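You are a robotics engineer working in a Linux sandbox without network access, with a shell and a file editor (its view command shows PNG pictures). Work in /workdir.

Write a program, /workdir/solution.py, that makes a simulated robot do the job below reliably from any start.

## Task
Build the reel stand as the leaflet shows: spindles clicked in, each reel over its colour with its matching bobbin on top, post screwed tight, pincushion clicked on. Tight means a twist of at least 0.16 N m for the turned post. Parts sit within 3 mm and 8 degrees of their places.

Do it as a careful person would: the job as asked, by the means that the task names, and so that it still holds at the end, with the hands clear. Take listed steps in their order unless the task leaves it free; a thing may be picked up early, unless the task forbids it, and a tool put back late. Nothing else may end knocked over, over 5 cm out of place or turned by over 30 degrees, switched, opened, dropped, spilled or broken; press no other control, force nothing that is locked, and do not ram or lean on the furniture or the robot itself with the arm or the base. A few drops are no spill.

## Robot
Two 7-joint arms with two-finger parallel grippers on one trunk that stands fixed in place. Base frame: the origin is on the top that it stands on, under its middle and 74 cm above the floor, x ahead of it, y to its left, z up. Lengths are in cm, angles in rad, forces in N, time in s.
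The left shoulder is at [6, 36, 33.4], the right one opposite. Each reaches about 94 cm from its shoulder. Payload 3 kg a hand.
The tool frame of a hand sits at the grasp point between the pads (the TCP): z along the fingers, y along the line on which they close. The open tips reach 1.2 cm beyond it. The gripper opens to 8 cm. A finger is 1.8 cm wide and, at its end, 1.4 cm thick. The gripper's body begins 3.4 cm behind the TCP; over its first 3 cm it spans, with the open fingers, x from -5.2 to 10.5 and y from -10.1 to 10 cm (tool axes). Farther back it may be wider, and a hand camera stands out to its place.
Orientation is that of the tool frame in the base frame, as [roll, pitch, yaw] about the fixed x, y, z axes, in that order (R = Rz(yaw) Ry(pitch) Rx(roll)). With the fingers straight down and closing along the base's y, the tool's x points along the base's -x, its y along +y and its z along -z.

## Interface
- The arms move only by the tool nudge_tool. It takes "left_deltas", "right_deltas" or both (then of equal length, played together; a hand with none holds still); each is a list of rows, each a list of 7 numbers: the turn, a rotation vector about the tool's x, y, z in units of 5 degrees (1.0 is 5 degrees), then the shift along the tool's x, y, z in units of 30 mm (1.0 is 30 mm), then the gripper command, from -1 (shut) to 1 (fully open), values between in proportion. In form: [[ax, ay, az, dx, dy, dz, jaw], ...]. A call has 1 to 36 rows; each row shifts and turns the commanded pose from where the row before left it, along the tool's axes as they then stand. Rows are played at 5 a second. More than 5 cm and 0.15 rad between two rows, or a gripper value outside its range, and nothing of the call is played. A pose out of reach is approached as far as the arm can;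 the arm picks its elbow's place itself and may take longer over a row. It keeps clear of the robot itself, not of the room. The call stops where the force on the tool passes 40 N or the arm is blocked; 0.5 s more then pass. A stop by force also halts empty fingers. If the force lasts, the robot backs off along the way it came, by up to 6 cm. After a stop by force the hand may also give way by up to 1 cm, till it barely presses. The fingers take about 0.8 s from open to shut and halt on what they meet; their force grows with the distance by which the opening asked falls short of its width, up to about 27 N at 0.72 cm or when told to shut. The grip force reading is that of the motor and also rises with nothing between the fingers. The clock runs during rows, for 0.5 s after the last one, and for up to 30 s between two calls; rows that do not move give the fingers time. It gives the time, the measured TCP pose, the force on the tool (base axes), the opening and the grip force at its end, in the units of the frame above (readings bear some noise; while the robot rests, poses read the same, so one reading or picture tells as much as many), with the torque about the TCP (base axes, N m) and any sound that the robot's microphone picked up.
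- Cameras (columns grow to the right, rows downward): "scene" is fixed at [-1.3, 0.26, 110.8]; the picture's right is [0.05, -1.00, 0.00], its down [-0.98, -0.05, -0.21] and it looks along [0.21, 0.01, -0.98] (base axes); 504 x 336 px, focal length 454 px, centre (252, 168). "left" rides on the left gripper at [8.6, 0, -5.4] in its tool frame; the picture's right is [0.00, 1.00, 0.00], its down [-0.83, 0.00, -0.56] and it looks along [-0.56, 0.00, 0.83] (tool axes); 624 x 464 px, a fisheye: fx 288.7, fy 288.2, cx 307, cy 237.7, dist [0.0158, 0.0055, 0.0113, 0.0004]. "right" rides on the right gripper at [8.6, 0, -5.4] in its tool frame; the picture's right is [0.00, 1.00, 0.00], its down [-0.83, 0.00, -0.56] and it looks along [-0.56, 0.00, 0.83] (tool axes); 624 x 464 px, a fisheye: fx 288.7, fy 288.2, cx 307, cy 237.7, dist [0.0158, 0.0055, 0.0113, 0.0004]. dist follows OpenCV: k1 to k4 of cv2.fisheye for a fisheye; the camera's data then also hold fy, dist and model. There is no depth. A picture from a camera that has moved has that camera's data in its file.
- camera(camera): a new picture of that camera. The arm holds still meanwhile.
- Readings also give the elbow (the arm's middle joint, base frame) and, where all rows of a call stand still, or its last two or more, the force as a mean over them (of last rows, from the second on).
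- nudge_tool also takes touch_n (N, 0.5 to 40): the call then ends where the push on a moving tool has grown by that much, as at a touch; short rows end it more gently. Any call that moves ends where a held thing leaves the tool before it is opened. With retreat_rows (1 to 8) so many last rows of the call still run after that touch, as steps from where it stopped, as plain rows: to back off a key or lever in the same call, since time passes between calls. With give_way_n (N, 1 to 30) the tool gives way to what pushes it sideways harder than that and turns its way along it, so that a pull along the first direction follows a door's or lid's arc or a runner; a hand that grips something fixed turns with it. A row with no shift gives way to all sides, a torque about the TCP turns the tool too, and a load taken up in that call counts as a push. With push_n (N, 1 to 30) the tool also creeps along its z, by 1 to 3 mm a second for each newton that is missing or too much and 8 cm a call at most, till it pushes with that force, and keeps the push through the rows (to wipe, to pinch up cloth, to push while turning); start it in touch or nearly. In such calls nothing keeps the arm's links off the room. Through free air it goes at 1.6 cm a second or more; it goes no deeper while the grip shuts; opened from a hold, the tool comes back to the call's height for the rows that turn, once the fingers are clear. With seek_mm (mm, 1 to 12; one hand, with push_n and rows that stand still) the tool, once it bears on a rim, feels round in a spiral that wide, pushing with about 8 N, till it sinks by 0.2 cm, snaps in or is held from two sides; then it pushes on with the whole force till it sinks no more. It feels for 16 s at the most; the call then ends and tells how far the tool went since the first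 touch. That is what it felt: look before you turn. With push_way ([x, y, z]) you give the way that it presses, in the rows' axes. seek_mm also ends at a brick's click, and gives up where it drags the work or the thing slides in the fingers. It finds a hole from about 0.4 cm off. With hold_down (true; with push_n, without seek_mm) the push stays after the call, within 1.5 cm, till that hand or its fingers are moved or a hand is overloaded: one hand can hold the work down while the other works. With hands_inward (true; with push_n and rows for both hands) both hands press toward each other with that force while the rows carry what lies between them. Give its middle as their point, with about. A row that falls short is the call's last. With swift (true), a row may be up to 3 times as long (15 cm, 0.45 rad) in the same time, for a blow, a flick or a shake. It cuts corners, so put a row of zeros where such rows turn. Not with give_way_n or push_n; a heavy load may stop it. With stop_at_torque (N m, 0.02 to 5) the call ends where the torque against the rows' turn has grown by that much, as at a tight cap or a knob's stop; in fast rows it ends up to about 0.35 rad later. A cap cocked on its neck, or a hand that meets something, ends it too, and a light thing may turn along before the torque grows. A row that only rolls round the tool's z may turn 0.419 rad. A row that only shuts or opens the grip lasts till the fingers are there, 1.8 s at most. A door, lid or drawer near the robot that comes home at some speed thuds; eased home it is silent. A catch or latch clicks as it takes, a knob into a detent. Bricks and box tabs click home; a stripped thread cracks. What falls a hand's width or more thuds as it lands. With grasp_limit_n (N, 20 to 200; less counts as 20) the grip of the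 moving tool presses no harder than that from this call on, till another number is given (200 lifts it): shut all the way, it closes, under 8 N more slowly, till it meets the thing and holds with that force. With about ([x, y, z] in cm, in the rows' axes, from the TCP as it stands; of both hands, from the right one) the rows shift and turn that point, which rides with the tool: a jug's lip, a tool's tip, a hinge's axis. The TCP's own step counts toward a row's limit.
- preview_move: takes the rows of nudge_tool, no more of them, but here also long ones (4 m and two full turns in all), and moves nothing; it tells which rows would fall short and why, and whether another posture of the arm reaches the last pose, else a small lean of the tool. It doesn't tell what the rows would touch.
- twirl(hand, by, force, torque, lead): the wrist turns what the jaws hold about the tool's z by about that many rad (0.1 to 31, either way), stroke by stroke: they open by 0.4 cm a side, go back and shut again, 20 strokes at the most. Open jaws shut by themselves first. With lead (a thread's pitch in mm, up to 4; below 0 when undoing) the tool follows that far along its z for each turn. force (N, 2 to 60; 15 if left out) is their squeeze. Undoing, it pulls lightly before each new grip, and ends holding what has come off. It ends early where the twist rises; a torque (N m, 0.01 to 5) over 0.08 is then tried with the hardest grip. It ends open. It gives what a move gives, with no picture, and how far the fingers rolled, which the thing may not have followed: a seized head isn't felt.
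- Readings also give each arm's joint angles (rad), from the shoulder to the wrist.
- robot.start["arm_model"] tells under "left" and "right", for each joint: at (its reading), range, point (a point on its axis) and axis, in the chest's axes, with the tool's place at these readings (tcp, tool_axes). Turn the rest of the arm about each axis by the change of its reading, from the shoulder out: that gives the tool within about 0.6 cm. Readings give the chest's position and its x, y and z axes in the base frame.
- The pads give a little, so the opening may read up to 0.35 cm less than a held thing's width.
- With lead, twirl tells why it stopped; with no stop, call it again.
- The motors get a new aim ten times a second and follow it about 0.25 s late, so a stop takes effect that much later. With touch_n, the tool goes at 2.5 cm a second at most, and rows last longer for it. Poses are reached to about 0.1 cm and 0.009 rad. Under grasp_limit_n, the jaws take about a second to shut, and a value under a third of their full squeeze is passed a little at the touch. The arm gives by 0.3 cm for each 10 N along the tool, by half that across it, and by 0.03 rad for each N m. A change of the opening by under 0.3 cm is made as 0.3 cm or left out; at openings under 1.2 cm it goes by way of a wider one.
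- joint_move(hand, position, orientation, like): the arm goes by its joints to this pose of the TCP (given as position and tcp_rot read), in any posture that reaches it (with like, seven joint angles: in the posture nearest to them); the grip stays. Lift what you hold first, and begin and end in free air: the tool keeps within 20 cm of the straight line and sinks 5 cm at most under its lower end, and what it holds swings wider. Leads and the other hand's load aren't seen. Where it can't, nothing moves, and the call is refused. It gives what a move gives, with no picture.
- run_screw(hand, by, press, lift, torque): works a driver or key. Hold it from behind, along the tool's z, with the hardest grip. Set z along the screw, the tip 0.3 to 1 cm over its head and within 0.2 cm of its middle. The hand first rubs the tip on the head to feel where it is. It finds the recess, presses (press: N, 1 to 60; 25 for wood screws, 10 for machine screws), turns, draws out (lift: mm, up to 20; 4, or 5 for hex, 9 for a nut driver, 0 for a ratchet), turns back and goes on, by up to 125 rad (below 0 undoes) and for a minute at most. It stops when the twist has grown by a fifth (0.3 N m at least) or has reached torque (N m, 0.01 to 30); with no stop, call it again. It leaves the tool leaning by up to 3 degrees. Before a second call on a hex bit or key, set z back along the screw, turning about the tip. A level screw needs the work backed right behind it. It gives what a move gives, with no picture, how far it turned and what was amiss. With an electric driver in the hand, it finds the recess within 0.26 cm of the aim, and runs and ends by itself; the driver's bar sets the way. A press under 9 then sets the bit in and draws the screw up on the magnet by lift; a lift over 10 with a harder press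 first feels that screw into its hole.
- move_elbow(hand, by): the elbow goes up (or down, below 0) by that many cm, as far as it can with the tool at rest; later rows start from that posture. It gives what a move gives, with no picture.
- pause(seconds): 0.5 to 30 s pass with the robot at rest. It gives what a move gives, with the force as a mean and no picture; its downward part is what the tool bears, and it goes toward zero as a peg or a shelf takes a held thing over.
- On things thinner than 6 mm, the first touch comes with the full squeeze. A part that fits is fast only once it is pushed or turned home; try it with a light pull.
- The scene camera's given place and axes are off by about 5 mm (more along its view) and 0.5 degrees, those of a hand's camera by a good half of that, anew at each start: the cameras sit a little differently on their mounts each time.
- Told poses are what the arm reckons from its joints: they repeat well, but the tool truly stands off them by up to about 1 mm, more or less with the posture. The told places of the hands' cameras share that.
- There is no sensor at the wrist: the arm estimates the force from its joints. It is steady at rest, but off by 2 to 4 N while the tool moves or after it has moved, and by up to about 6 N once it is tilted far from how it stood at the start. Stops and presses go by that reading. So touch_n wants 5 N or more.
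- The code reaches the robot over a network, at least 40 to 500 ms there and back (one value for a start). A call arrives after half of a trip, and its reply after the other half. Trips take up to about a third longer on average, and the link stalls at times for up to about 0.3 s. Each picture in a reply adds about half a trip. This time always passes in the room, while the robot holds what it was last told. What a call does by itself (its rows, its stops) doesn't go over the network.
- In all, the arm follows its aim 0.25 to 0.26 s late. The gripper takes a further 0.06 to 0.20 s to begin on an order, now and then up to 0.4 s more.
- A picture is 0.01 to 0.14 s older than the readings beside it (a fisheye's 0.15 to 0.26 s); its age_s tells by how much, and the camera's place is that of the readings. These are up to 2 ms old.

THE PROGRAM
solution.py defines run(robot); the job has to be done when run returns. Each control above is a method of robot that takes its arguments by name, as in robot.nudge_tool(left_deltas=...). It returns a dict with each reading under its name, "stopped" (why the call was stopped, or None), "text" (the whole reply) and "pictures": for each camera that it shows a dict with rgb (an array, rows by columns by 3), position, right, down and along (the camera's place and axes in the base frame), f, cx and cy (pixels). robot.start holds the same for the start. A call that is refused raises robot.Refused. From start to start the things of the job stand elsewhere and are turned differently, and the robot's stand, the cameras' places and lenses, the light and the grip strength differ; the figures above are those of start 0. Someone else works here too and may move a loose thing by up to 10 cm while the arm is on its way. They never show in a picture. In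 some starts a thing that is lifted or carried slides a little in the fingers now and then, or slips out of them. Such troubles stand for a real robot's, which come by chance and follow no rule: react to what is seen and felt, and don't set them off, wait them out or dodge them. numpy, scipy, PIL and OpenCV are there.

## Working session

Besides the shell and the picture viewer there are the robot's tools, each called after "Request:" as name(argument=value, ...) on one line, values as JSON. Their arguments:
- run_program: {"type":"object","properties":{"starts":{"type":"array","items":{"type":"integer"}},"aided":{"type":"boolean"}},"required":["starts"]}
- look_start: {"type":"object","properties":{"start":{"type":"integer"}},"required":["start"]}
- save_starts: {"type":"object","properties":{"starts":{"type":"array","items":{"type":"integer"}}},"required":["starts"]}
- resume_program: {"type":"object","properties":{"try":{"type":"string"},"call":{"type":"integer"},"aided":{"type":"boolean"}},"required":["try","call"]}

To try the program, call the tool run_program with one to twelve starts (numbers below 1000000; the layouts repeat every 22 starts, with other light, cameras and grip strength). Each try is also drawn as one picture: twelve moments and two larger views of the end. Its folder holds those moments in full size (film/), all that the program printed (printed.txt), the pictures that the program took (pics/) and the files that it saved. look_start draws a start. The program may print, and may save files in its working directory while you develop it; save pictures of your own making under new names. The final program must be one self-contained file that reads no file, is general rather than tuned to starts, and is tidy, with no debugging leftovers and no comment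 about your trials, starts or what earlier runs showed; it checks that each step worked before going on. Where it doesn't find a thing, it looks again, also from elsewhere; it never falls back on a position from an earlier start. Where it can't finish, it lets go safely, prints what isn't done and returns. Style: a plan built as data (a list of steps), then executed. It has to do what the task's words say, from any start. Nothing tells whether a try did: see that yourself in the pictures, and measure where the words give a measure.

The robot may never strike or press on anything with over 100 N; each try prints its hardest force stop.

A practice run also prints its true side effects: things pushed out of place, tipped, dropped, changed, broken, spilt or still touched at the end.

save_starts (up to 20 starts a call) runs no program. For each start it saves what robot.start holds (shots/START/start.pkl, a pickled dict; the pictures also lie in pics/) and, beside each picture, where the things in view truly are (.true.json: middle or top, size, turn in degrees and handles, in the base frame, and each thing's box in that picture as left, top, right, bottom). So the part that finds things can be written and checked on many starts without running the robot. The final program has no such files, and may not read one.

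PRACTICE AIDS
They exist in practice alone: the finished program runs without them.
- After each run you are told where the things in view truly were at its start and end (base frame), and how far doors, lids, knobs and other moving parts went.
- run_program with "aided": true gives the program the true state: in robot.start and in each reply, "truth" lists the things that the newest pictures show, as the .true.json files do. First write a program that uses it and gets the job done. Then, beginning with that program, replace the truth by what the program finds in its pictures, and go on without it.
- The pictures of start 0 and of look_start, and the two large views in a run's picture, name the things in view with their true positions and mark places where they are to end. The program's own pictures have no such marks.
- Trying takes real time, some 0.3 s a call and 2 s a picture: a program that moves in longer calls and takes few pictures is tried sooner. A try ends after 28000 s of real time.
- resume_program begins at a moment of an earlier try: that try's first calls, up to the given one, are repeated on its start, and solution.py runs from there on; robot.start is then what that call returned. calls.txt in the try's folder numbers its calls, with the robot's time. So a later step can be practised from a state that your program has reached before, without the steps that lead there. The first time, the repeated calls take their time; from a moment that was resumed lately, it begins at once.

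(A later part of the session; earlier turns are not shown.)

Request:
run_program(starts=[4], aided=true)

```text
start 4: the program crashed; ended at 104 s after 73 calls; force stops 0; side effects: none; picture: runs/009_start4/film.png
truly, at the start (base frame, cm): stepped base middle [33.9, 0.1, 2.4], turned -97.0 degrees; red reel middle [33.7, 25.6, 2.3], turned 159.0 degrees; red bobbin middle [16.8, -30.8, 0.6], turned 165.0 degrees; yellow reel middle [12.3, 5.1, 2.3], turned 167.0 degrees; yellow bobbin middle [30.1, -34.9, 0.6], turned -164.0 degrees; green reel middle [29.0, 37.4, 2.3], turned 180.0 degrees; green bobbin middle [16.2, -17.1, 0.6], turned 178.0 degrees; blue reel middle [30.5, 31.5, 2.3], turned -171.0 degrees; blue bobbin middle [28.5, -26.5, 0.6], turned -169.0 degrees; purple reel middle [20.7, 11.1, 2.3], turned -173.0 degrees; purple bobbin middle [25.7, -18.0, 0.6], turned -159.0 degrees; pink reel middle [16.2, 26.2, 2.3], turned -157.0 degrees; pink bobbin middle [21.5, -23.5, 0.6], turned -153.0 degrees; spindle middle [35.9, -24.7, 5.4], turned -172.0 degrees; spindle middle [36.4, -28.8, 5.4], turned -172.0 degrees; spindle middle [37.0, -33.0, 5.4], turned -172.0 degrees
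truly, at the end (base frame, cm): stepped base middle [33.9, 0.1, 2.4], turned -98.0 degrees; red reel middle [33.7, 25.6, 2.3], turned 159.0 degrees; red bobbin middle [16.8, -30.8, 0.6], turned 165.0 degrees; yellow reel middle [12.3, 5.1, 2.3], turned 167.0 degrees; yellow bobbin middle [30.1, -34.9, 0.6], turned -164.0 degrees; green reel middle [29.0, 37.4, 2.3], turned 180.0 degrees; green bobbin middle [16.2, -17.1, 0.6], turned 178.0 degrees; blue reel middle [30.5, 31.5, 2.3], turned -171.0 degrees; blue bobbin middle [28.5, -26.5, 0.6], turned -169.0 degrees; purple reel middle [20.7, 11.1, 2.3], turned -173.0 degrees; purple bobbin middle [25.7, -18.0, 0.6], turned -159.0 degrees; pink reel middle [16.2, 26.2, 2.3], turned -157.0 degrees; pink bobbin middle [21.5, -23.5, 0.6], turned -153.0 degrees; spindle middle [38.2, 9.9, 8.2], turned -171.0 degrees; spindle middle [36.4, -28.8, 5.4], turned -172.0 degrees; spindle middle [37.0, -33.0, 5.4], turned -172.0 degrees
.3 ] err [-0.04  0.01  0.13] [0.001 0.003 0.001] f [ 0.3  0.1 -0.1] w 0.57   
   [82.2] l [ 35.76 -24.59  12.29] err [-0.03  0.01  0.12] [0.001 0.003 0.001] f [ 0.9 -0.1 -2. ] w 0.57   
   [83.4] l [ 35.72 -24.57  24.23] err [-0.07  0.03  0.06] [0.003 0.002 0.001] f [ 0.4  0.  -1.1] w 0.57   
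   [86.4] l [38.13  9.94 15.48] err [-0.02  0.03  0.18] [0.    0.001 0.001] f [ 0.9 -0.3 -0.8] w 0.56   
hole [38.103  9.924  4.787] 0.8985410332679749
held [-0.066  0.019  8.734] [ 0.012 -0.004  8.659] [0. 0. 1.] 0.6983823776245117
   [89.1] l [38.11  9.9  13.94] err [ 0.01 -0.02  0.15] [0.001 0.003 0.001] f [ 0.4  0.6 -0.8] w 0.56   
   [92.5] l [38.1   9.91 12.25] err [-0.   -0.01  0.86] [0.003 0.002 0.001] f [-0.5  0.   1.4] w 0.56 {'touch_n': 8} stopped in row 8 (left hand): the force on the tool changed by as much as was asked; the commanded pose now lies on the row's line, as far along as the tool got stopped in row 8 (left hand): the force on the tool changed by as much as was asked; the commanded pose now lies on the row's line, as far along as the tool got
   [97.4] l [38.2   9.87 12.09] err [ 0.1  -0.04 -0.16] [-0.002 -0.002 -0.   ] f [-4.9  3.7 22.8] w 0.56 {'push_n': 25}  heard: snap
   [100.2] l [38.22  9.86 12.08] err [ 0.02 -0.01 -0.01] [-0.002 -0.003  0.   ] f [-0.2  0.3 -1.3] w 2.56   
   [101.2] l [38.02  9.98 16.28] err [-0.18  0.11 -0.81] [-0.003 -0.003 -0.   ] f [-0.7  0.8 -2.1] w 2.56   
[{'name': 'spindle', 'centre': [38.2, 9.9, 8.2], 'size': [1.4, 1.4, 9.6], 'yaw': -171.0, 'tilt': 0, 'foot_top_z': [3.4, 13.0]}, {'name': 'spindle', 'centre': [36.4, -28.8, 5.4], 'size': [1.4, 1.4, 9.6], 'yaw': -172.0, 'tilt': 0, 'foot_top_z': [0.6, 10.2]}, {'name': 'spindle', 'centre': [37.0, -33.0, 5.4], 'size': [1.4, 1.4, 9.6], 'yaw': -172.0, 'tilt': 0, 'foot_top_z': [0.6, 10.2]}]
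   [103.5] l [37.94 10.03 23.23] err [-0.16  0.11 -0.77] [-0.002 -0.005  0.001] f [ 0.1  1.  -1.4] w 2.56   
Traceback (most recent call last):
  File "solution.py", line 712, in run
    A.travel(hand_pose([*h[:2],24],yaw))
    ~~~~~~~~^^^^^^^^^^^^^^^^^^^^^^^^^^^^
  File "solution.py", line 655, in travel
    raise Trouble(f"the {self.side} arm did not get where it was sent ({self.reply['stopped']})")
<run_path>.Trouble: the left arm did not get where it was sent (None)
```

```bash
cd /workdir; D=$(ls -d runs/* | tail -1); echo $D; grep -v '^   \[' $D/printed.txt | head -16 | cut -c1-200; grep -A32 -m1 '^rack' $D/printed.txt | cut -c1-300
```

```text
runs/009_start4
mount [-0.048 -0.285  0.146 -0.003  0.    -0.002] 0.20717540317047767 near only (array([-0.098, -0.258,  0.151, -0.001,  0.004, -0.008]), 0.23191235578467045)
[34.377  4.306  0.017] -1.7009115908409067 0.9436977505683899
[34.374  4.301  0.013] -1.7023781525348458 0.9575127363204956
[34.392  4.317  0.014] -1.7018552198415524 0.9251901507377625
[34.383  4.328 -0.003] -1.7011260907338275 0.9666751027107239
[34.378  4.299  0.009] -1.7014310026657669 0.9116588830947876
[34.403  4.317  0.022] -1.7022776772644765 0.8848597407341003
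[34.372  4.318  0.   ] -1.7026065103065293 0.9413707852363586
mount [-0.401 -0.037 -0.043 -0.008 -0.005  0.006] 0.2499024633218069 near only (array([-0.439, -0.077, -0.041, -0.01 , -0.003,  0.004]), 0.2574087051609553)
[34.406  4.362 -0.047] -1.704262090022485 0.9225091338157654
[34.402  4.403 -0.016] -1.7023786952575946 0.9562779068946838
[34.375  4.393  0.017] -1.7004562706290727 0.8935874700546265
[34.392  4.412 -0.017] -1.7007499891082862 0.9611843228340149
[34.377  4.42  -0.   ] -1.7021085669874887 0.9198485612869263
[34.39   4.398  0.029] -1.701044105696833 0.9171496033668518
[34.365  4.419 -0.02 ] -1.7011352893470477 0.8953242301940918
rack [ 35.79  -24.601   0.566] 0.8096397519111633
alone [ 35.819 -24.619   0.566] 0.7803353071212769
   [78.5] l [ 35.76 -24.58   9.27] err [-0.03  0.02  0.1 ] [0.003 0.002 0.001] f [ 0.2  0.1 -0.4] w 2.56   
   [81.0] l [ 35.75 -24.59   9.3 ] err [-0.04  0.01  0.13] [0.001 0.003 0.001] f [ 0.3  0.1 -0.1] w 0.57   
   [82.2] l [ 35.76 -24.59  12.29] err [-0.03  0.01  0.12] [0.001 0.003 0.001] f [ 0.9 -0.1 -2. ] w 0.57   
   [83.4] l [ 35.72 -24.57  24.23] err [-0.07  0.03  0.06] [0.003 0.002 0.001] f [ 0.4  0.  -1.1] w 0.57   
   [86.4] l [38.13  9.94 15.48] err [-0.02  0.03  0.18] [0.    0.001 0.001] f [ 0.9 -0.3 -0.8] w 0.56   
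hole [38.103  9.924  4.787] 0.8985410332679749
held [-0.066  0.019  8.734] [ 0.012 -0.004  8.659] [0. 0. 1.] 0.6983823776245117
   [89.1] l [38.11  9.9  13.94] err [ 0.01 -0.02  0.15] [0.001 0.003 0.001] f [ 0.4  0.6 -0.8] w 0.56   
   [92.5] l [38.1   9.91 12.25] err [-0.   -0.01  0.86] [0.003 0.002 0.001] f [-0.5  0.   1.4] w 0.56 {'touch_n': 8} stopped in row 8 (left hand): the force on the tool changed by as much as was asked; the commanded pose now lies on the row's line, as far along as the tool got stopped in row 8 (left
   [97.4] l [38.2   9.87 12.09] err [ 0.1  -0.04 -0.16] [-0.002 -0.002 -0.   ] f [-4.9  3.7 22.8] w 0.56 {'push_n': 25}  heard: snap
   [100.2] l [38.22  9.86 12.08] err [ 0.02 -0.01 -0.01] [-0.002 -0.003  0.   ] f [-0.2  0.3 -1.3] w 2.56   
   [101.2] l [38.02  9.98 16.28] err [-0.18  0.11 -0.81] [-0.003 -0.003 -0.   ] f [-0.7  0.8 -2.1] w 2.56   
[{'name': 'spindle', 'centre': [38.2, 9.9, 8.2], 'size': [1.4, 1.4, 9.6], 'yaw': -171.0, 'tilt': 0, 'foot_top_z': [3.4, 13.0]}, {'name': 'spindle', 'centre': [36.4, -28.8, 5.4], 'size': [1.4, 1.4, 9.6], 'yaw': -172.0, 'tilt': 0, 'foot_top_z': [0.6, 10.2]}, {'name': 'spindle', 'centre': [37.0, -33.0,
   [103.5] l [37.94 10.03 23.23] err [-0.16  0.11 -0.77] [-0.002 -0.005  0.001] f [ 0.1  1.  -1.4] w 2.56   
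Traceback (most recent call last):
  File "solution.py", line 712, in run
    A.travel(hand_pose([*h[:2],24],yaw))
    ~~~~~~~~^^^^^^^^^^^^^^^^^^^^^^^^^^^^
  File "solution.py", line 655, in travel
    raise Trouble(f"the {self.side} arm did not get where it was sent ({self.reply['stopped']})")
<run_path>.Trouble: the left arm did not get where it was sent (None)
```

```bash
cd /workdir; ls; ls dev dev/src; wc -l dev/src/*; cat dev/src/10_head.py dev/src/20_shapes.py
```

```text
data
dev
pics
runs
shots
solution.py
start0
tmp
dev:
cam.py
exp.sh
lib0.py
lib1.py
off.py
sheet.py
src
trace.py

dev/src:
10_head.py
20_shapes.py
30_view.py
40_find.py
50_arm.py
   64 dev/src/10_head.py
  163 dev/src/20_shapes.py
  122 dev/src/30_view.py
  233 dev/src/40_find.py
   90 dev/src/50_arm.py
  672 total
"""Builds the reel stand with two arms, guided by the hands' cameras.

Lengths are in cm, angles in rad and forces in N, in the robot's base frame unless said otherwise.
"""
import time
from dataclasses import dataclass, field, replace

import cv2
import numpy as np
from scipy.spatial.transform import Rotation

UP = np.array([0.0, 0.0, 1.0])


class Trouble(Exception):
    """A step did not go as it should."""


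def unit(v):
    v = np.asarray(v, float)
    return v / (np.linalg.norm(v, axis=-1, keepdims=True) + 1e-12)


def turn(vector):
    """The rotation matrix of a rotation vector."""
    return cv2.Rodrigues(np.asarray(vector, float))[0]


def circle(count):
    """Unit vectors evenly spread round the z axis."""
    angles = (np.arange(count) + 0.5) * 2 * np.pi / count
    return np.c_[np.cos(angles), np.sin(angles), np.zeros(count)]


@dataclass(frozen=True, eq=False)
class Pose:
    at: np.ndarray
    axes: np.ndarray = field(default_factory=lambda: np.eye(3))

    def outer(self, points):
        """Points of this frame, given in the frame round it."""
        return np.asarray(points, float) @ self.axes.T + self.at

    def inner(self, points):
        return (np.asarray(points, float) - self.at) @ self.axes

    def __mul__(self, other):
        return Pose(self.outer(other.at), self.axes @ other.axes)

    def inverse(self):
        return Pose(-self.at @ self.axes, self.axes.T)

    def moved(self, shift, spin=(0, 0, 0)):
        return Pose(self.at + shift, turn(spin) @ self.axes)

    @property
    def axis(self):
        return self.axes[:, 2]


def standing(x, y, z=0.0, yaw=0.0):
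    return Pose(np.array([x, y, z], float), turn(yaw * UP))


# ---------------------------------------------------------------- shapes

def crosses_box(start, ends, low, high):
    """Which of the sight lines from start to ends pass through a box."""
    run = ends - start
    run = np.where(np.abs(run) < 1e-9, 1e-9, run)
    first, second = (low - start) / run, (high - start) / run
    enter, leave = np.minimum(first, second).max(-1), np.maximum(first, second).min(-1)
    return (enter < leave) & (enter < 1) & (leave > 0)


def rim(radius, centre):
    """Points and tangents of a level circle."""
    out = circle(int(np.clip(24 * radius, 12, 40)))
    return centre + radius * out, np.cross(UP, out)


def joined(pairs):
    return tuple(np.vstack(part) for part in zip(*pairs))


class Lathe:
    """A part that is round about its z axis.

    The profile lists (radius, height) from the foot up. Rims are the circles that show as edges,
    `paint` numbers the profile's coloured stretches, and `grip` is the TCP's height on the part.
    """

    def __init__(self, name, profile, rims, paint=(), grip=0.0):
        self.name, self.grip = name, grip
        self.profile = np.array(profile, float)
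        self.radius, self.height = self.profile.max(axis=0)
        self.rims = joined(rim(radius, height * UP) for radius, height in rims)
        patches = []
        for k, (start, end) in enumerate(zip(self.profile, self.profile[1:])):
            length = np.linalg.norm(end - start)
            count = int(np.ceil(length / 0.3))
            normal = unit([end[1] - start[1], start[0] - end[0]])
            patches += [(*(start + (end - start) * (i + 0.5) / count), *normal, length / count, k in paint)
                        for i in range(count)]
        self.bands = np.array(patches)
        out = circle(12)
        self.cloud = np.vstack([r * out + z * UP for r, z in self.bands[:, :2]])
        self.normals = np.vstack([across * out + up * UP for across, up in self.bands[:, 2:4]])
        self.areas = np.repeat(self.bands[:, 0] * self.bands[:, 4], len(out))
        self.painted = np.repeat(self.bands[:, 5] > 0, len(out))

    def radius_at(self, heights):
        return np.interp(heights, self.profile[:, 1] + 1e-6 * np.arange(len(self.profile)), self.profile[:, 0])

    def hides(self, eye, points, skip=0.25):
        towards = unit(eye - points)
        nearest = np.maximum(((0.5 * self.height * UP - points) * towards).sum(-1), 0)
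        half = np.hypot(self.radius, self.height / 2)
        runs = np.maximum(nearest[:, None] - half, skip) + np.arange(0, 2 * half, 0.2)
        along = points[:, None] + runs[..., None] * towards[:, None]
        return (np.hypot(along[..., 0], along[..., 1]) < self.radius_at(along[..., 2]) - 0.03).any(axis=1)

    def outline(self, eye):
        """The rims and the silhouette that can be seen from the eye, as points and tangents."""
        radius, height, across, up = self.bands[self.bands[:, 2] > 0.15, :4].T
        cosine = (across * radius - up * (eye[2] - height)) / (across * np.hypot(eye[0], eye[1]) + 1e-9)
        pairs = [self.rims]
        for side in (-1, 1):
            angle = np.arctan2(eye[1], eye[0]) + side * np.arccos(np.clip(cosine, -1, 1))
            out = np.c_[np.cos(angle), np.sin(angle), 0 * angle]
            points = radius[:, None] * out + height[:, None] * UP
            tangents = unit(np.cross(across[:, None] * out + up[:, None] * UP, eye - points))
            pairs.append((points[np.abs(cosine) < 1], tangents[np.abs(cosine) < 1]))
        points, tangents = joined(pairs)
        seen = ~self.hides(eye, points)
        return points[seen], tangents[seen]


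class Blocks:
    """A thing made of boxes, each given by two corners; their top edges and the marks show as edges."""

    def __init__(self, name, boxes, marks=()):
        self.name = name
        self.boxes = [(np.array(low, float), np.array(high, float)) for low, high in boxes]
        self.radius = max(np.abs(np.array(box)[:, :2]).max() for box in self.boxes)
        self.height = max(high[2] for _, high in self.boxes)
        edges, cloud = list(marks), []
        for low, high in self.boxes:
            corners = np.array([[low[0], low[1]], [high[0], low[1]], [high[0], high[1]], [low[0], high[1]]])
            corners = np.c_[corners, np.full(4, high[2])]
            for start, end in zip(corners, np.roll(corners, 1, axis=0)):
                points = np.linspace(start, end, int(np.linalg.norm(end - start) / 0.6) + 2)[1:-1]
                edges.append((points, np.tile(unit(end - start), (len(points), 1))))
            spans = [np.linspace(a, b, int((b - a) / 0.8) + 2) for a, b in zip(low, high)]
            grid = np.stack(np.meshgrid(*spans), -1).reshape(-1, 3)
            cloud.append(grid[(np.isclose(grid, low) | np.isclose(grid, high)).any(axis=1)])
        self.edges, self.cloud = joined(edges), np.vstack(cloud)

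    def hides(self, eye, points):
        return np.any([crosses_box(eye, points, low + 0.03, high - 0.03) for low, high in self.boxes], axis=0)

    def outline(self, eye):
        seen = ~self.hides(eye, self.edges[0])
        return self.edges[0][seen], self.edges[1][seen]


# The places on the base and the rack are given in their own frames.
SOCKETS = {"red": (-10.25, 3.0, 4.8), "yellow": (-4.25, 3.0, 4.8), "green": (1.75, 3.0, 4.8),
           "blue": (-10.25, -3.0, 2.4), "purple": (-4.25, -3.0, 2.4), "pink": (1.75, -3.0, 2.4)}
STUD = (9.25, 0.0, 2.4)
RACK_SLOTS = [(x, y, 0.6) for x in (-2.1, 2.1) for y in (4.2, 0.0, -4.2)]
TENON, COLLAR_TOP, SHOULDER = 1.6, 2.6, 6.0

BASE = Blocks("base", [((-13.75, -6, 0), (13.75, 6, 2.4)), ((-13.75, 0, 2.4), (4.75, 6, 4.8))],
              [rim(radius, np.array(socket)) for socket in SOCKETS.values() for radius in (2.2,)])
RACK = Blocks("rack", [((-3.8, -5.9, 0), (3.8, 5.9, 2.2))])
LEAFLET = Blocks("leaflet", [((0, -21, -0.3), (30, 21, 0))])
LEAFLET_LEAN = 1.0
SPINDLE = Lathe("spindle", [(0, 0), (0.38, 0), (0.38, 1.6), (0.7, 1.6), (0.7, 2.6), (0.29, 2.6), (0.29, 9.2),
                            (0.17, 9.6), (0, 9.6)], rims=[(0.7, 1.6), (0.7, 2.6)], grip=8.6)
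REEL = Lathe("reel", [(0, 0), (1.55, 0), (1.55, 0.4), (1.45, 0.4), (1.45, 4.1), (1.55, 4.1), (1.55, 4.5),
                      (1.15, 4.5), (0.4, 4.5), (0, 4.5)],
             rims=[(1.55, 0), (1.55, 4.1), (1.55, 4.5), (1.15, 4.5), (0.36, 4.5)], paint=[3, 7], grip=4.2)
BOBBIN = Lathe("bobbin", [(0, 0), (1.05, 0), (1.05, 1.2), (0.35, 1.2), (0, 1.2)],
               rims=[(1.05, 0), (1.05, 1.2), (0.35, 1.2)], paint=[1, 2], grip=1.4)
POST = Lathe("post", [(0, 0), (1.45, 0), (1.45, 0.6), (1.05, 1.2), (1.3, 2.6), (1.35, 4.0), (1.3, 5.2), (1.15, 6.0),
                      (0.58, 6.0), (0.58, 7.0), (0, 7.0)], rims=[(1.45, 0), (1.15, 6.0), (0.58, 7.0)], grip=4.9)
CUSHION = Lathe("pincushion", [(0, 0), (1.5, 0), (1.6, 0.5), (2.15, 1.2), (2.45, 2.0), (2.45, 2.7), (2.15, 3.5),
                               (1.55, 4.15), (0.8, 4.5), (0, 4.6)], rims=[(1.5, 0)], paint=range(2, 9), grip=2.6)


@dataclass(eq=False)
class Thing:
    shape: object
    pose: Pose
    colour: str = ""
    fitted: bool = False

    @property
    def name(self):
        return f"{self.colour} {self.shape.name}".strip()

    @property
    def middle(self):
        return self.pose.outer(0.5 * self.shape.height * UP)

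    def hides(self, eye, points):
        return self.shape.hides(self.pose.inner(eye), self.pose.inner(points))


# The hand as boxes in the tool's frame: body, camera, its bracket, the box opposite, and the wrist.
HAND_BOXES = [(np.array(low), np.array(high)) for low, high in (
    ((-2.0, -10.3, -10.5), (2.0, 10.3, -3.35)), ((7.2, -1.7, -8.6), (11.1, 1.7, -5.0)),
    ((2.0, -1.7, -10.0), (7.2, 1.7, -7.0)), ((-5.5, -4.0, -8.5), (-2.0, 4.0, -4.6)),
    ((-3.2, -10.5, -12.5), (3.2, 10.5, -5.5)), ((-6.0, -6.0, -30.0), (6.0, 8.0, -10.5)))]


def finger_boxes(opening):
    """The two fingers as boxes in the tool's frame, each from the tip up."""
    boxes = []
    for inner, outer, top, bottom in ((0.0, 1.45, -0.6, 1.2), (0.75, 2.2, -1.5, -0.6), (1.5, 2.7, -3.4, -1.5)):
        near, far = opening / 2 + inner, opening / 2 + outer
        boxes.append((np.array([-0.95, near, top]), np.array([0.95, far, bottom])))
        boxes.append((np.array([-0.95, -far, top]), np.array([0.95, -near, bottom])))
    return boxes
```

```bash
cd /workdir; cat dev/src/30_view.py dev/src/40_find.py
```

```text
# ---------------------------------------------------------------- pictures

TABLE_RGB = np.array([195.0, 170.0, 120.0])
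# Each colour's windows: hue (middle and half range, in degrees), saturation (least, most), least brightness.
COLOURS = {"red": [(0, 14, 0.52, 1.1, 0.15)], "yellow": [(54, 9, 0.48, 1.1, 0.3), (48, 9, 0.7, 1.1, 0.3)],
           "green": [(118, 40, 0.25, 1.1, 0.12)], "blue": [(220, 22, 0.25, 1.1, 0.1)],
           "purple": [(288, 33, 0.24, 1.1, 0.1)], "pink": [(352, 25, 0.11, 0.54, 0.4)],
           "wood": [(36, 10, 0.25, 0.8, 0.25)], "white": [(0, 200, -1.0, 0.2, 0.6)]}


def table_grid(step, xs=(2, 60), ys=(-46, 46)):
    """Points spread evenly over the table's top."""
    x, y = np.meshgrid(np.arange(*xs, step), np.arange(*ys, step), indexing="ij")
    return np.c_[x.ravel(), y.ravel(), np.zeros(x.size)]


class View:
    """One picture of a hand's fisheye camera, with the place that it was taken from."""

    def __init__(self, picture, tool, opening):
        self.told = Pose(np.array(picture["position"], float),
                         np.array([picture["right"], picture["down"], picture["along"]], float).T)
        self.eye = self.told
        self.focal = np.array([picture["f"], picture.get("fy", picture["f"])])
        self.centre = np.array([picture["cx"], picture["cy"]])
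        self.lens = np.r_[np.asarray(picture["dist"])[::-1], 1.0]
        self.tool, self.opening = tool, opening
        self.rgb = cv2.GaussianBlur(picture["rgb"].astype(np.float32), (0, 0), 0.7)
        self.balance()
        self.hsv = cv2.cvtColor(self.rgb / 255, cv2.COLOR_RGB2HSV)
        self.shade = np.log(self.rgb[..., 1] + self.rgb[..., 2] + 20)
        self.masks = {}

    def balance(self):
        """Takes out the camera's brightness and colour cast, going by the table's top."""
        top = table_grid(1.0, (6, 46), (-36, 36))
        top = top[self.shows(top)]
        top = top[np.argsort(np.linalg.norm(top - self.eye.at, axis=1))[:1600]]
        colours = self.sample(self.project(top)) + 1
        tint = (colours[:, 1] - colours[:, 2]) / colours[:, 1]
        wooden = (tint > 0.1) & (tint < 0.45) & (colours[:, 0] < 1.3 * colours[:, 1])
        if wooden.sum() > 50:
            self.rgb *= (TABLE_RGB / np.median(colours[wooden], axis=0)).astype(np.float32)

    def mask(self, colour):
        """How much each pixel is of that colour, from 0 to 1."""
        if colour not in self.masks:
            h, s, v = cv2.split(self.hsv)
            inside = [np.minimum.reduce([(half - np.abs((h - hue + 180) % 360 - 180)) / 6,
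                                         (s - least) / 0.1, (most - s) / 0.1, (v - dark) / 0.1])
                      for hue, half, least, most, dark in COLOURS[colour]]
            self.masks[colour] = np.clip(0.5 + np.max(inside, axis=0), 0, 1)
        return self.masks[colour]

    def correct(self, mount):
        """Allows for how the camera truly sits: a shift and a turn in its own axes."""
        self.eye = self.told * Pose(mount[:3], turn(mount[3:]))

    def project(self, points):
        q = self.eye.inner(points)
        across = np.hypot(q[..., 0], q[..., 1]) + 1e-9
        angle = np.arctan2(across, q[..., 2])
        bent = angle * np.polyval(self.lens, angle ** 2)
        return q[..., :2] * (bent / across)[..., None] * self.focal + self.centre

    def rays(self, pixels):
        flat = (np.asarray(pixels, float) - self.centre) / self.focal
        angles = np.linspace(0, 1.7, 800)
        angle = np.interp(np.linalg.norm(flat, axis=-1), angles * np.polyval(self.lens, angles ** 2), angles)
        return np.concatenate([unit(flat) * np.sin(angle)[..., None], np.cos(angle)[..., None]], -1) @ self.eye.axes.T

    def sample(self, pixels, image=None):
        image = self.rgb if image is None else image
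        flat = np.asarray(pixels, np.float32).reshape(-1, 2)
        padded = np.r_[flat, np.zeros((-len(flat) % 256 + 256, 2), np.float32)].reshape(-1, 256, 2)
        values = cv2.remap(image, padded, None, cv2.INTER_LINEAR).reshape(-1, *image.shape[2:])
        return values[:len(flat)].reshape(np.shape(pixels)[:-1] + image.shape[2:])

    def shows(self, points):
        """Which points lie in the picture, with no part of the own hand in front of them."""
        pixels = self.project(points)
        height, width = self.rgb.shape[:2]
        inside = np.all((pixels > 4) & (pixels < [width - 5, height - 5]), axis=-1)
        inside &= np.linalg.norm(pixels - self.centre, axis=-1) < 0.49 * width
        eye, ends = self.tool.inner(self.eye.at), self.tool.inner(points)
        for low, high in HAND_BOXES[:1] + finger_boxes(self.opening):
            inside &= ~crosses_box(eye, ends, low - 0.1, high + 0.1)
        return inside

    def edges(self, points, tangents, reach):
        """Looks up to `reach` pixels across a model's edges for the picture's.

        Gives the pixels found, the directions looked along, and the edges' strengths.
        """
        pixels = self.project(points)
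        along = unit(self.project(points + 0.01 * tangents) - pixels)
        normals = np.c_[along[:, 1], -along[:, 0]]
        steps = np.arange(-reach - 1, reach + 1.01, 0.5)
        lines = pixels[:, None] + steps[:, None] * normals[:, None]
        strips = sum(self.sample(lines + k * along[:, None]) for k in (-1, 0, 1)) / 3
        slope = np.linalg.norm(strips[:, 2:] - strips[:, :-2], axis=-1)
        inner, before, after = slope[:, 1:-1], slope[:, :-2], slope[:, 2:]
        peaks = np.where((inner >= before) & (inner >= after), inner, 0)
        best = np.arange(len(pixels)), np.argmax(peaks * np.exp(-(steps[2:-2] / (1.3 * reach)) ** 2), axis=1)
        bend = np.maximum(2 * inner[best] - before[best] - after[best], 1e-6)
        offsets = steps[2:-2][best[1]] + np.clip(0.25 * (after[best] - before[best]) / bend, -0.25, 0.25)
        return pixels + offsets[:, None] * normals, normals, peaks[best]


def least_squares(misses, start, weights, slack, rounds=5, tolerance=0.6):
    """Gauss-Newton steps that let outliers go; `slack` is how far each unknown is expected from zero."""
    x = np.array(start, float)
    pull = np.diag(1 / np.asarray(slack, float) ** 2)
    for _ in range(rounds):
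        miss = misses(x)
        slopes = np.array([misses(x + step) - miss for step in 1e-4 * np.eye(len(x))]).T / 1e-4
        spread = max(tolerance, 1.5 * np.median(np.abs(miss)))
        trust = weights / (1 + (miss / spread) ** 2) ** 2
        x -= np.linalg.solve(slopes.T * trust @ slopes + pull, slopes.T * trust @ miss + pull @ x)
    return x


# ---------------------------------------------------------------- finding things

def open_to_view(view, points, others):
    """Which points neither the hand nor any of the other things hides."""
    seen = view.shows(points)
    if not seen.any():
        return seen
    centre = points.mean(axis=0)
    size = np.linalg.norm(points - centre, axis=1).max()
    line = view.eye.at - centre
    for other in others:
        nearest = centre + line * np.clip((other.middle - centre) @ line / (line @ line), 0, 1)
        if np.linalg.norm(other.middle - nearest) < size + 1.2 * other.shape.radius + other.shape.height / 2:
            seen[seen] = ~other.hides(view.eye.at, points[seen])
    return seen


def match_outlines(views, things, others, reach):
    """Pairs the things' visible edges with the pictures' edges, view by view."""
    matches = []
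    for view in views:
        for thing in things:
            points, tangents = thing.shape.outline(thing.pose.inner(view.eye.at))
            points, tangents = thing.pose.outer(points), tangents @ thing.pose.axes.T
            seen = open_to_view(view, points, [other for other in [*things, *others] if other is not thing])
            if seen.sum() >= 3:
                matches.append((view, points[seen], *view.edges(points[seen], tangents[seen], reach)))
    return matches


def edge_misses(matches, motion):
    return np.concatenate([((view.project(motion.outer(points)) - found) * normals).sum(axis=1)
                           for view, points, found, normals, _ in matches])


def edge_weights(matches):
    return np.concatenate([np.clip((match[4] - 1.0) / 7, 0, 1) for match in matches])


FLAT = (3, 3, 1e-4, 1e-4, 1e-4, 0.3)
UPRIGHT = (3, 3, 1e-4, 1e-4, 1e-4, 1e-4)


def fit(views, things, others=(), slack=UPRIGHT, reaches=(6, 3, 2), frame=None):
    """Moves the things together till their edges lie on the pictures'; gives the share that do.

    `slack` is how far they may shift along and turn about the axes of `frame`.
    """
    frame = frame or Pose(things[0].middle)
    x = np.zeros(6)

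    def motion(values):
        return frame * Pose(values[:3], turn(values[3:])) * frame.inverse()

    for reach in reaches:
        matches = match_outlines(views, things, others, reach)
        if sum(len(match[1]) for match in matches) < 10:
            return 0.0
        undo = motion(x).inverse()
        x = least_squares(lambda values: edge_misses(matches, motion(values) * undo), x, edge_weights(matches), slack)
        change = motion(x) * undo
        for thing in things:
            thing.pose = change * thing.pose
    return float(np.mean((np.abs(edge_misses(matches, change)) < 1.0) * edge_weights(matches)))


def calibrate(views, base):
    """Works out how a camera sits on its hand, from views of the base from several sides."""
    x = np.zeros(12)

    def apply(values):
        for view in views:
            view.correct(values[:6])
        return base.pose * Pose(values[6:9], turn(values[9:])) * base.pose.inverse()

    for reach in (10, 6, 3, 2):
        placed = apply(x)
        matches = match_outlines(views, [replace(base, pose=placed * base.pose)], [], reach)
        x = least_squares(lambda values: edge_misses(matches, apply(values) * placed.inverse()), x,
                          edge_weights(matches), [1] * 3 + [0.03] * 3 + [3, 3, 0.003, 0.001, 0.001, 0.3])
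    misses = edge_misses(matches, apply(x) * placed.inverse())
    return x[:6], float(np.median(np.abs(misses)))


def seen_colour(views, points, colour, others=()):
    """How much the points are of that colour, over the views that show them."""
    total, count = np.zeros(len(points)), np.zeros(len(points))
    for view in views:
        seen = open_to_view(view, points, others)
        total += seen * view.sample(view.project(points), view.mask(colour))
        count += seen
    return total / np.maximum(count, 1), count


def best_layout(score, xs, ys, yaws, steps):
    """The standing pose that scores highest, where score(places, yaw) rates many places at once."""
    places = table_grid(steps, xs, ys)
    scores = np.array([score(places, yaw) for yaw in yaws])
    k, i = np.unravel_index(np.argmax(scores), scores.shape)
    return standing(*places[i], yaws[k]), scores[k, i]


class Chart:
    """Values on a grid over the table, to be read at any place."""

    def __init__(self, measure, step, xs=(2, 60), ys=(-46, 46), blur=0.0):
        self.step, self.corner = step, np.array([xs[0], ys[0]])
        self.values = measure(table_grid(step, xs, ys)).reshape(len(np.arange(*xs, step)), -1).astype(np.float32)
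        if blur:
            self.values = cv2.GaussianBlur(self.values, (0, 0), blur / step)

    def __call__(self, points):
        cells = np.clip(np.rint((points[..., :2] - self.corner) / self.step), 0, np.array(self.values.shape) - 1)
        return self.values[cells[..., 0].astype(int), cells[..., 1].astype(int)]


def find_base(views):
    """Finds the base by its six coloured discs."""
    charts = {colour: Chart(lambda grid: seen_colour(views, grid + socket[2] * UP, colour)[0], 0.3, blur=1.2)
              for colour, socket in SOCKETS.items()}

    def score(places, yaw):
        return np.mean([np.sqrt(charts[colour](places + turn(yaw * UP) @ socket))
                        for colour, socket in SOCKETS.items()], axis=0)

    pose, rating = best_layout(score, (8, 52), (-25, 25), np.arange(-np.pi, np.pi, 0.04), 0.4)
    base = Thing(BASE, pose)
    return base if rating > 0.5 and fit(views, [base], slack=FLAT, reaches=(8, 4, 2)) > 0.3 else None


def find_leaflet(views, others):
    """Finds the leaflet as the white board whose foot and sides border on the table."""
    white = Chart(lambda grid: seen_colour(views, grid, "white", others)[0], 0.5, xs=(20, 80), blur=0.4)
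    half = LEAFLET.boxes[0][1][1]
    across = np.linspace(1 - half, half - 1, 25)
    inside = [(0.7, y, 0) for y in across]
    outside = [(-0.7, y, 0) for y in across] + [(0.5, side * (half + gap), 0) for side in (-1, 1) for gap in (1, 2, 3)]

    def score(places, yaw):
        return sum(sign * white(places[:, None] + np.array(probes) @ turn(yaw * UP).T).mean(axis=1)
                   for sign, probes in ((1, inside), (-1, outside)))

    pose, rating = best_layout(score, (30, 70), (-25, 25), np.arange(-0.8, 0.8, 0.025), 0.5)
    leaflet = Thing(LEAFLET, pose * Pose(np.zeros(3), turn([0, -LEAFLET_LEAN, 0])))
    if rating < 0.3:
        return None
    fit(views, [leaflet], others, FLAT, (8, 4), frame=Pose(pose.at))
    return leaflet


def paint_score(views, shape, colour, feet, axes, others):
    """How well the part's colour fills, and keeps within, its outline for each place of its foot."""
    total, count = np.zeros(len(feet)), np.zeros(len(feet))
    middle = 0.5 * shape.height * axes[:, 2]
    cloud, normals = shape.cloud[::5] @ axes.T, shape.normals[::5] @ axes.T
    areas, painted = shape.areas[::5], shape.painted[::5]
    for view in views:
        seen = open_to_view(view, feet + middle, others)
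        if not seen.any():
            continue
        mask, towards = view.mask(colour), unit(view.eye.at - feet[seen] - middle)
        facing = np.maximum(towards @ normals.T, 0) * areas
        filled = view.sample(view.project(feet[seen, None] + cloud), mask)
        inside = (facing * filled * np.where(painted, 1, -0.5)).sum(axis=1) / (facing @ painted + 1e-6)
        first = unit(np.cross(towards, [0.6, 0.8, 0.0]))
        outward = circle(12)[:, :2] @ np.stack([first, np.cross(towards, first)], axis=1)
        around = feet[seen, None] + cloud[np.argmax(outward @ cloud.T, axis=2)] + 0.4 * outward
        outside = view.sample(view.project(around), mask).mean(axis=1)
        weight = np.linalg.norm(view.eye.at - feet[seen], axis=1) ** -2
        total[seen] += weight * (inside - 1.5 * outside)
        count[seen] += weight
    return total / (count + 1e-4)


def wood_score(views, shape, feet, axes, others):
    """How much a bare wooden part stands out, darker on both flanks, for each place of its foot."""
    total, count = np.zeros(len(feet)), np.zeros(len(feet))
    axis, gap = axes[:, 2], min(0.8 * shape.radius_at(5.0), 0.35)
    for view in views:
        seen = open_to_view(view, feet + 0.6 * shape.height * axis, others)
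        across = unit(np.cross(axis, feet[seen] - view.eye.at))
        contrast = []
        for height in np.linspace(0.3, 0.85, 6) * shape.height:
            centres, radius = feet[seen] + height * axis, shape.radius_at(height)
            shades = [view.sample(view.project(centres + offset * across), view.shade)
                      for offset in (-radius - gap, gap - radius, radius - gap, radius + gap)]
            wooden = view.sample(view.project(centres), view.mask("wood"))
            contrast.append(wooden * np.clip([shades[0] - shades[1], shades[3] - shades[2]], -0.1, 0.2) / 0.2)
        flanks = np.mean(contrast, axis=0)
        total[seen] += 0.7 * flanks.min(axis=0) + 0.3 * flanks.max(axis=0)
        count[seen] += 1
    return total / (count + 0.5)


def clear_of(points, things, margin):
    """Which points lie farther than the margin from all the things, seen from above."""
    clear = np.ones(len(points), bool)
    for thing in things:
        cloud = thing.pose.outer(thing.shape.cloud)[:, :2].astype(np.float32)
        corners = cv2.convexHull(cloud)[:, 0]
        outward = unit((np.roll(corners, -1, axis=0) - corners) @ [[0, -1], [1, 0]])
        near = np.flatnonzero(np.all((points[:, :2] > cloud.min(0) - margin) & (points[:, :2] < cloud.max(0) + margin), 1))
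        clear[near] &= ((points[near, None, :2] - corners) * outward).sum(-1).max(axis=1) > margin
    return clear


def find_part(views, shape, colour, others, xs=(2, 60), ys=(-46, 46)):
    """The likeliest place of an upright part on the table, and its rating."""
    feet = table_grid(0.25, xs, ys)
    feet = feet[clear_of(feet, others, 0.7 * shape.radius)]
    if colour:
        feet = feet[seen_colour(views, feet + 0.7 * shape.height * UP, colour, others)[0] > 0.25]
    if not len(feet):
        return None, 0.0
    scores = (paint_score(views, shape, colour, feet, np.eye(3), others) if colour
              else wood_score(views, shape, feet, np.eye(3), others))
    return Thing(shape, Pose(feet[np.argmax(scores)]), colour), scores.max()


def find_rack(views, slots, others):
    """Finds the rack by the spindles that stand in the given slots."""
    def measure(grid):
        return wood_score(views, SPINDLE, grid + slots[0][2] * UP, np.eye(3), others) * clear_of(grid, others, 1.5)

    chart = Chart(measure, 0.2, xs=(12, 62), ys=(-46, 0), blur=0.15)

    def score(places, yaw):
        return chart(places[:, None] + np.array(slots) @ turn(yaw * UP).T).mean(axis=1)

    pose, rating = best_layout(score, (16, 58), (-44, -4), np.arange(-np.pi / 2, np.pi / 2, 0.05), 0.2)
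    return Thing(RACK, pose), rating
```

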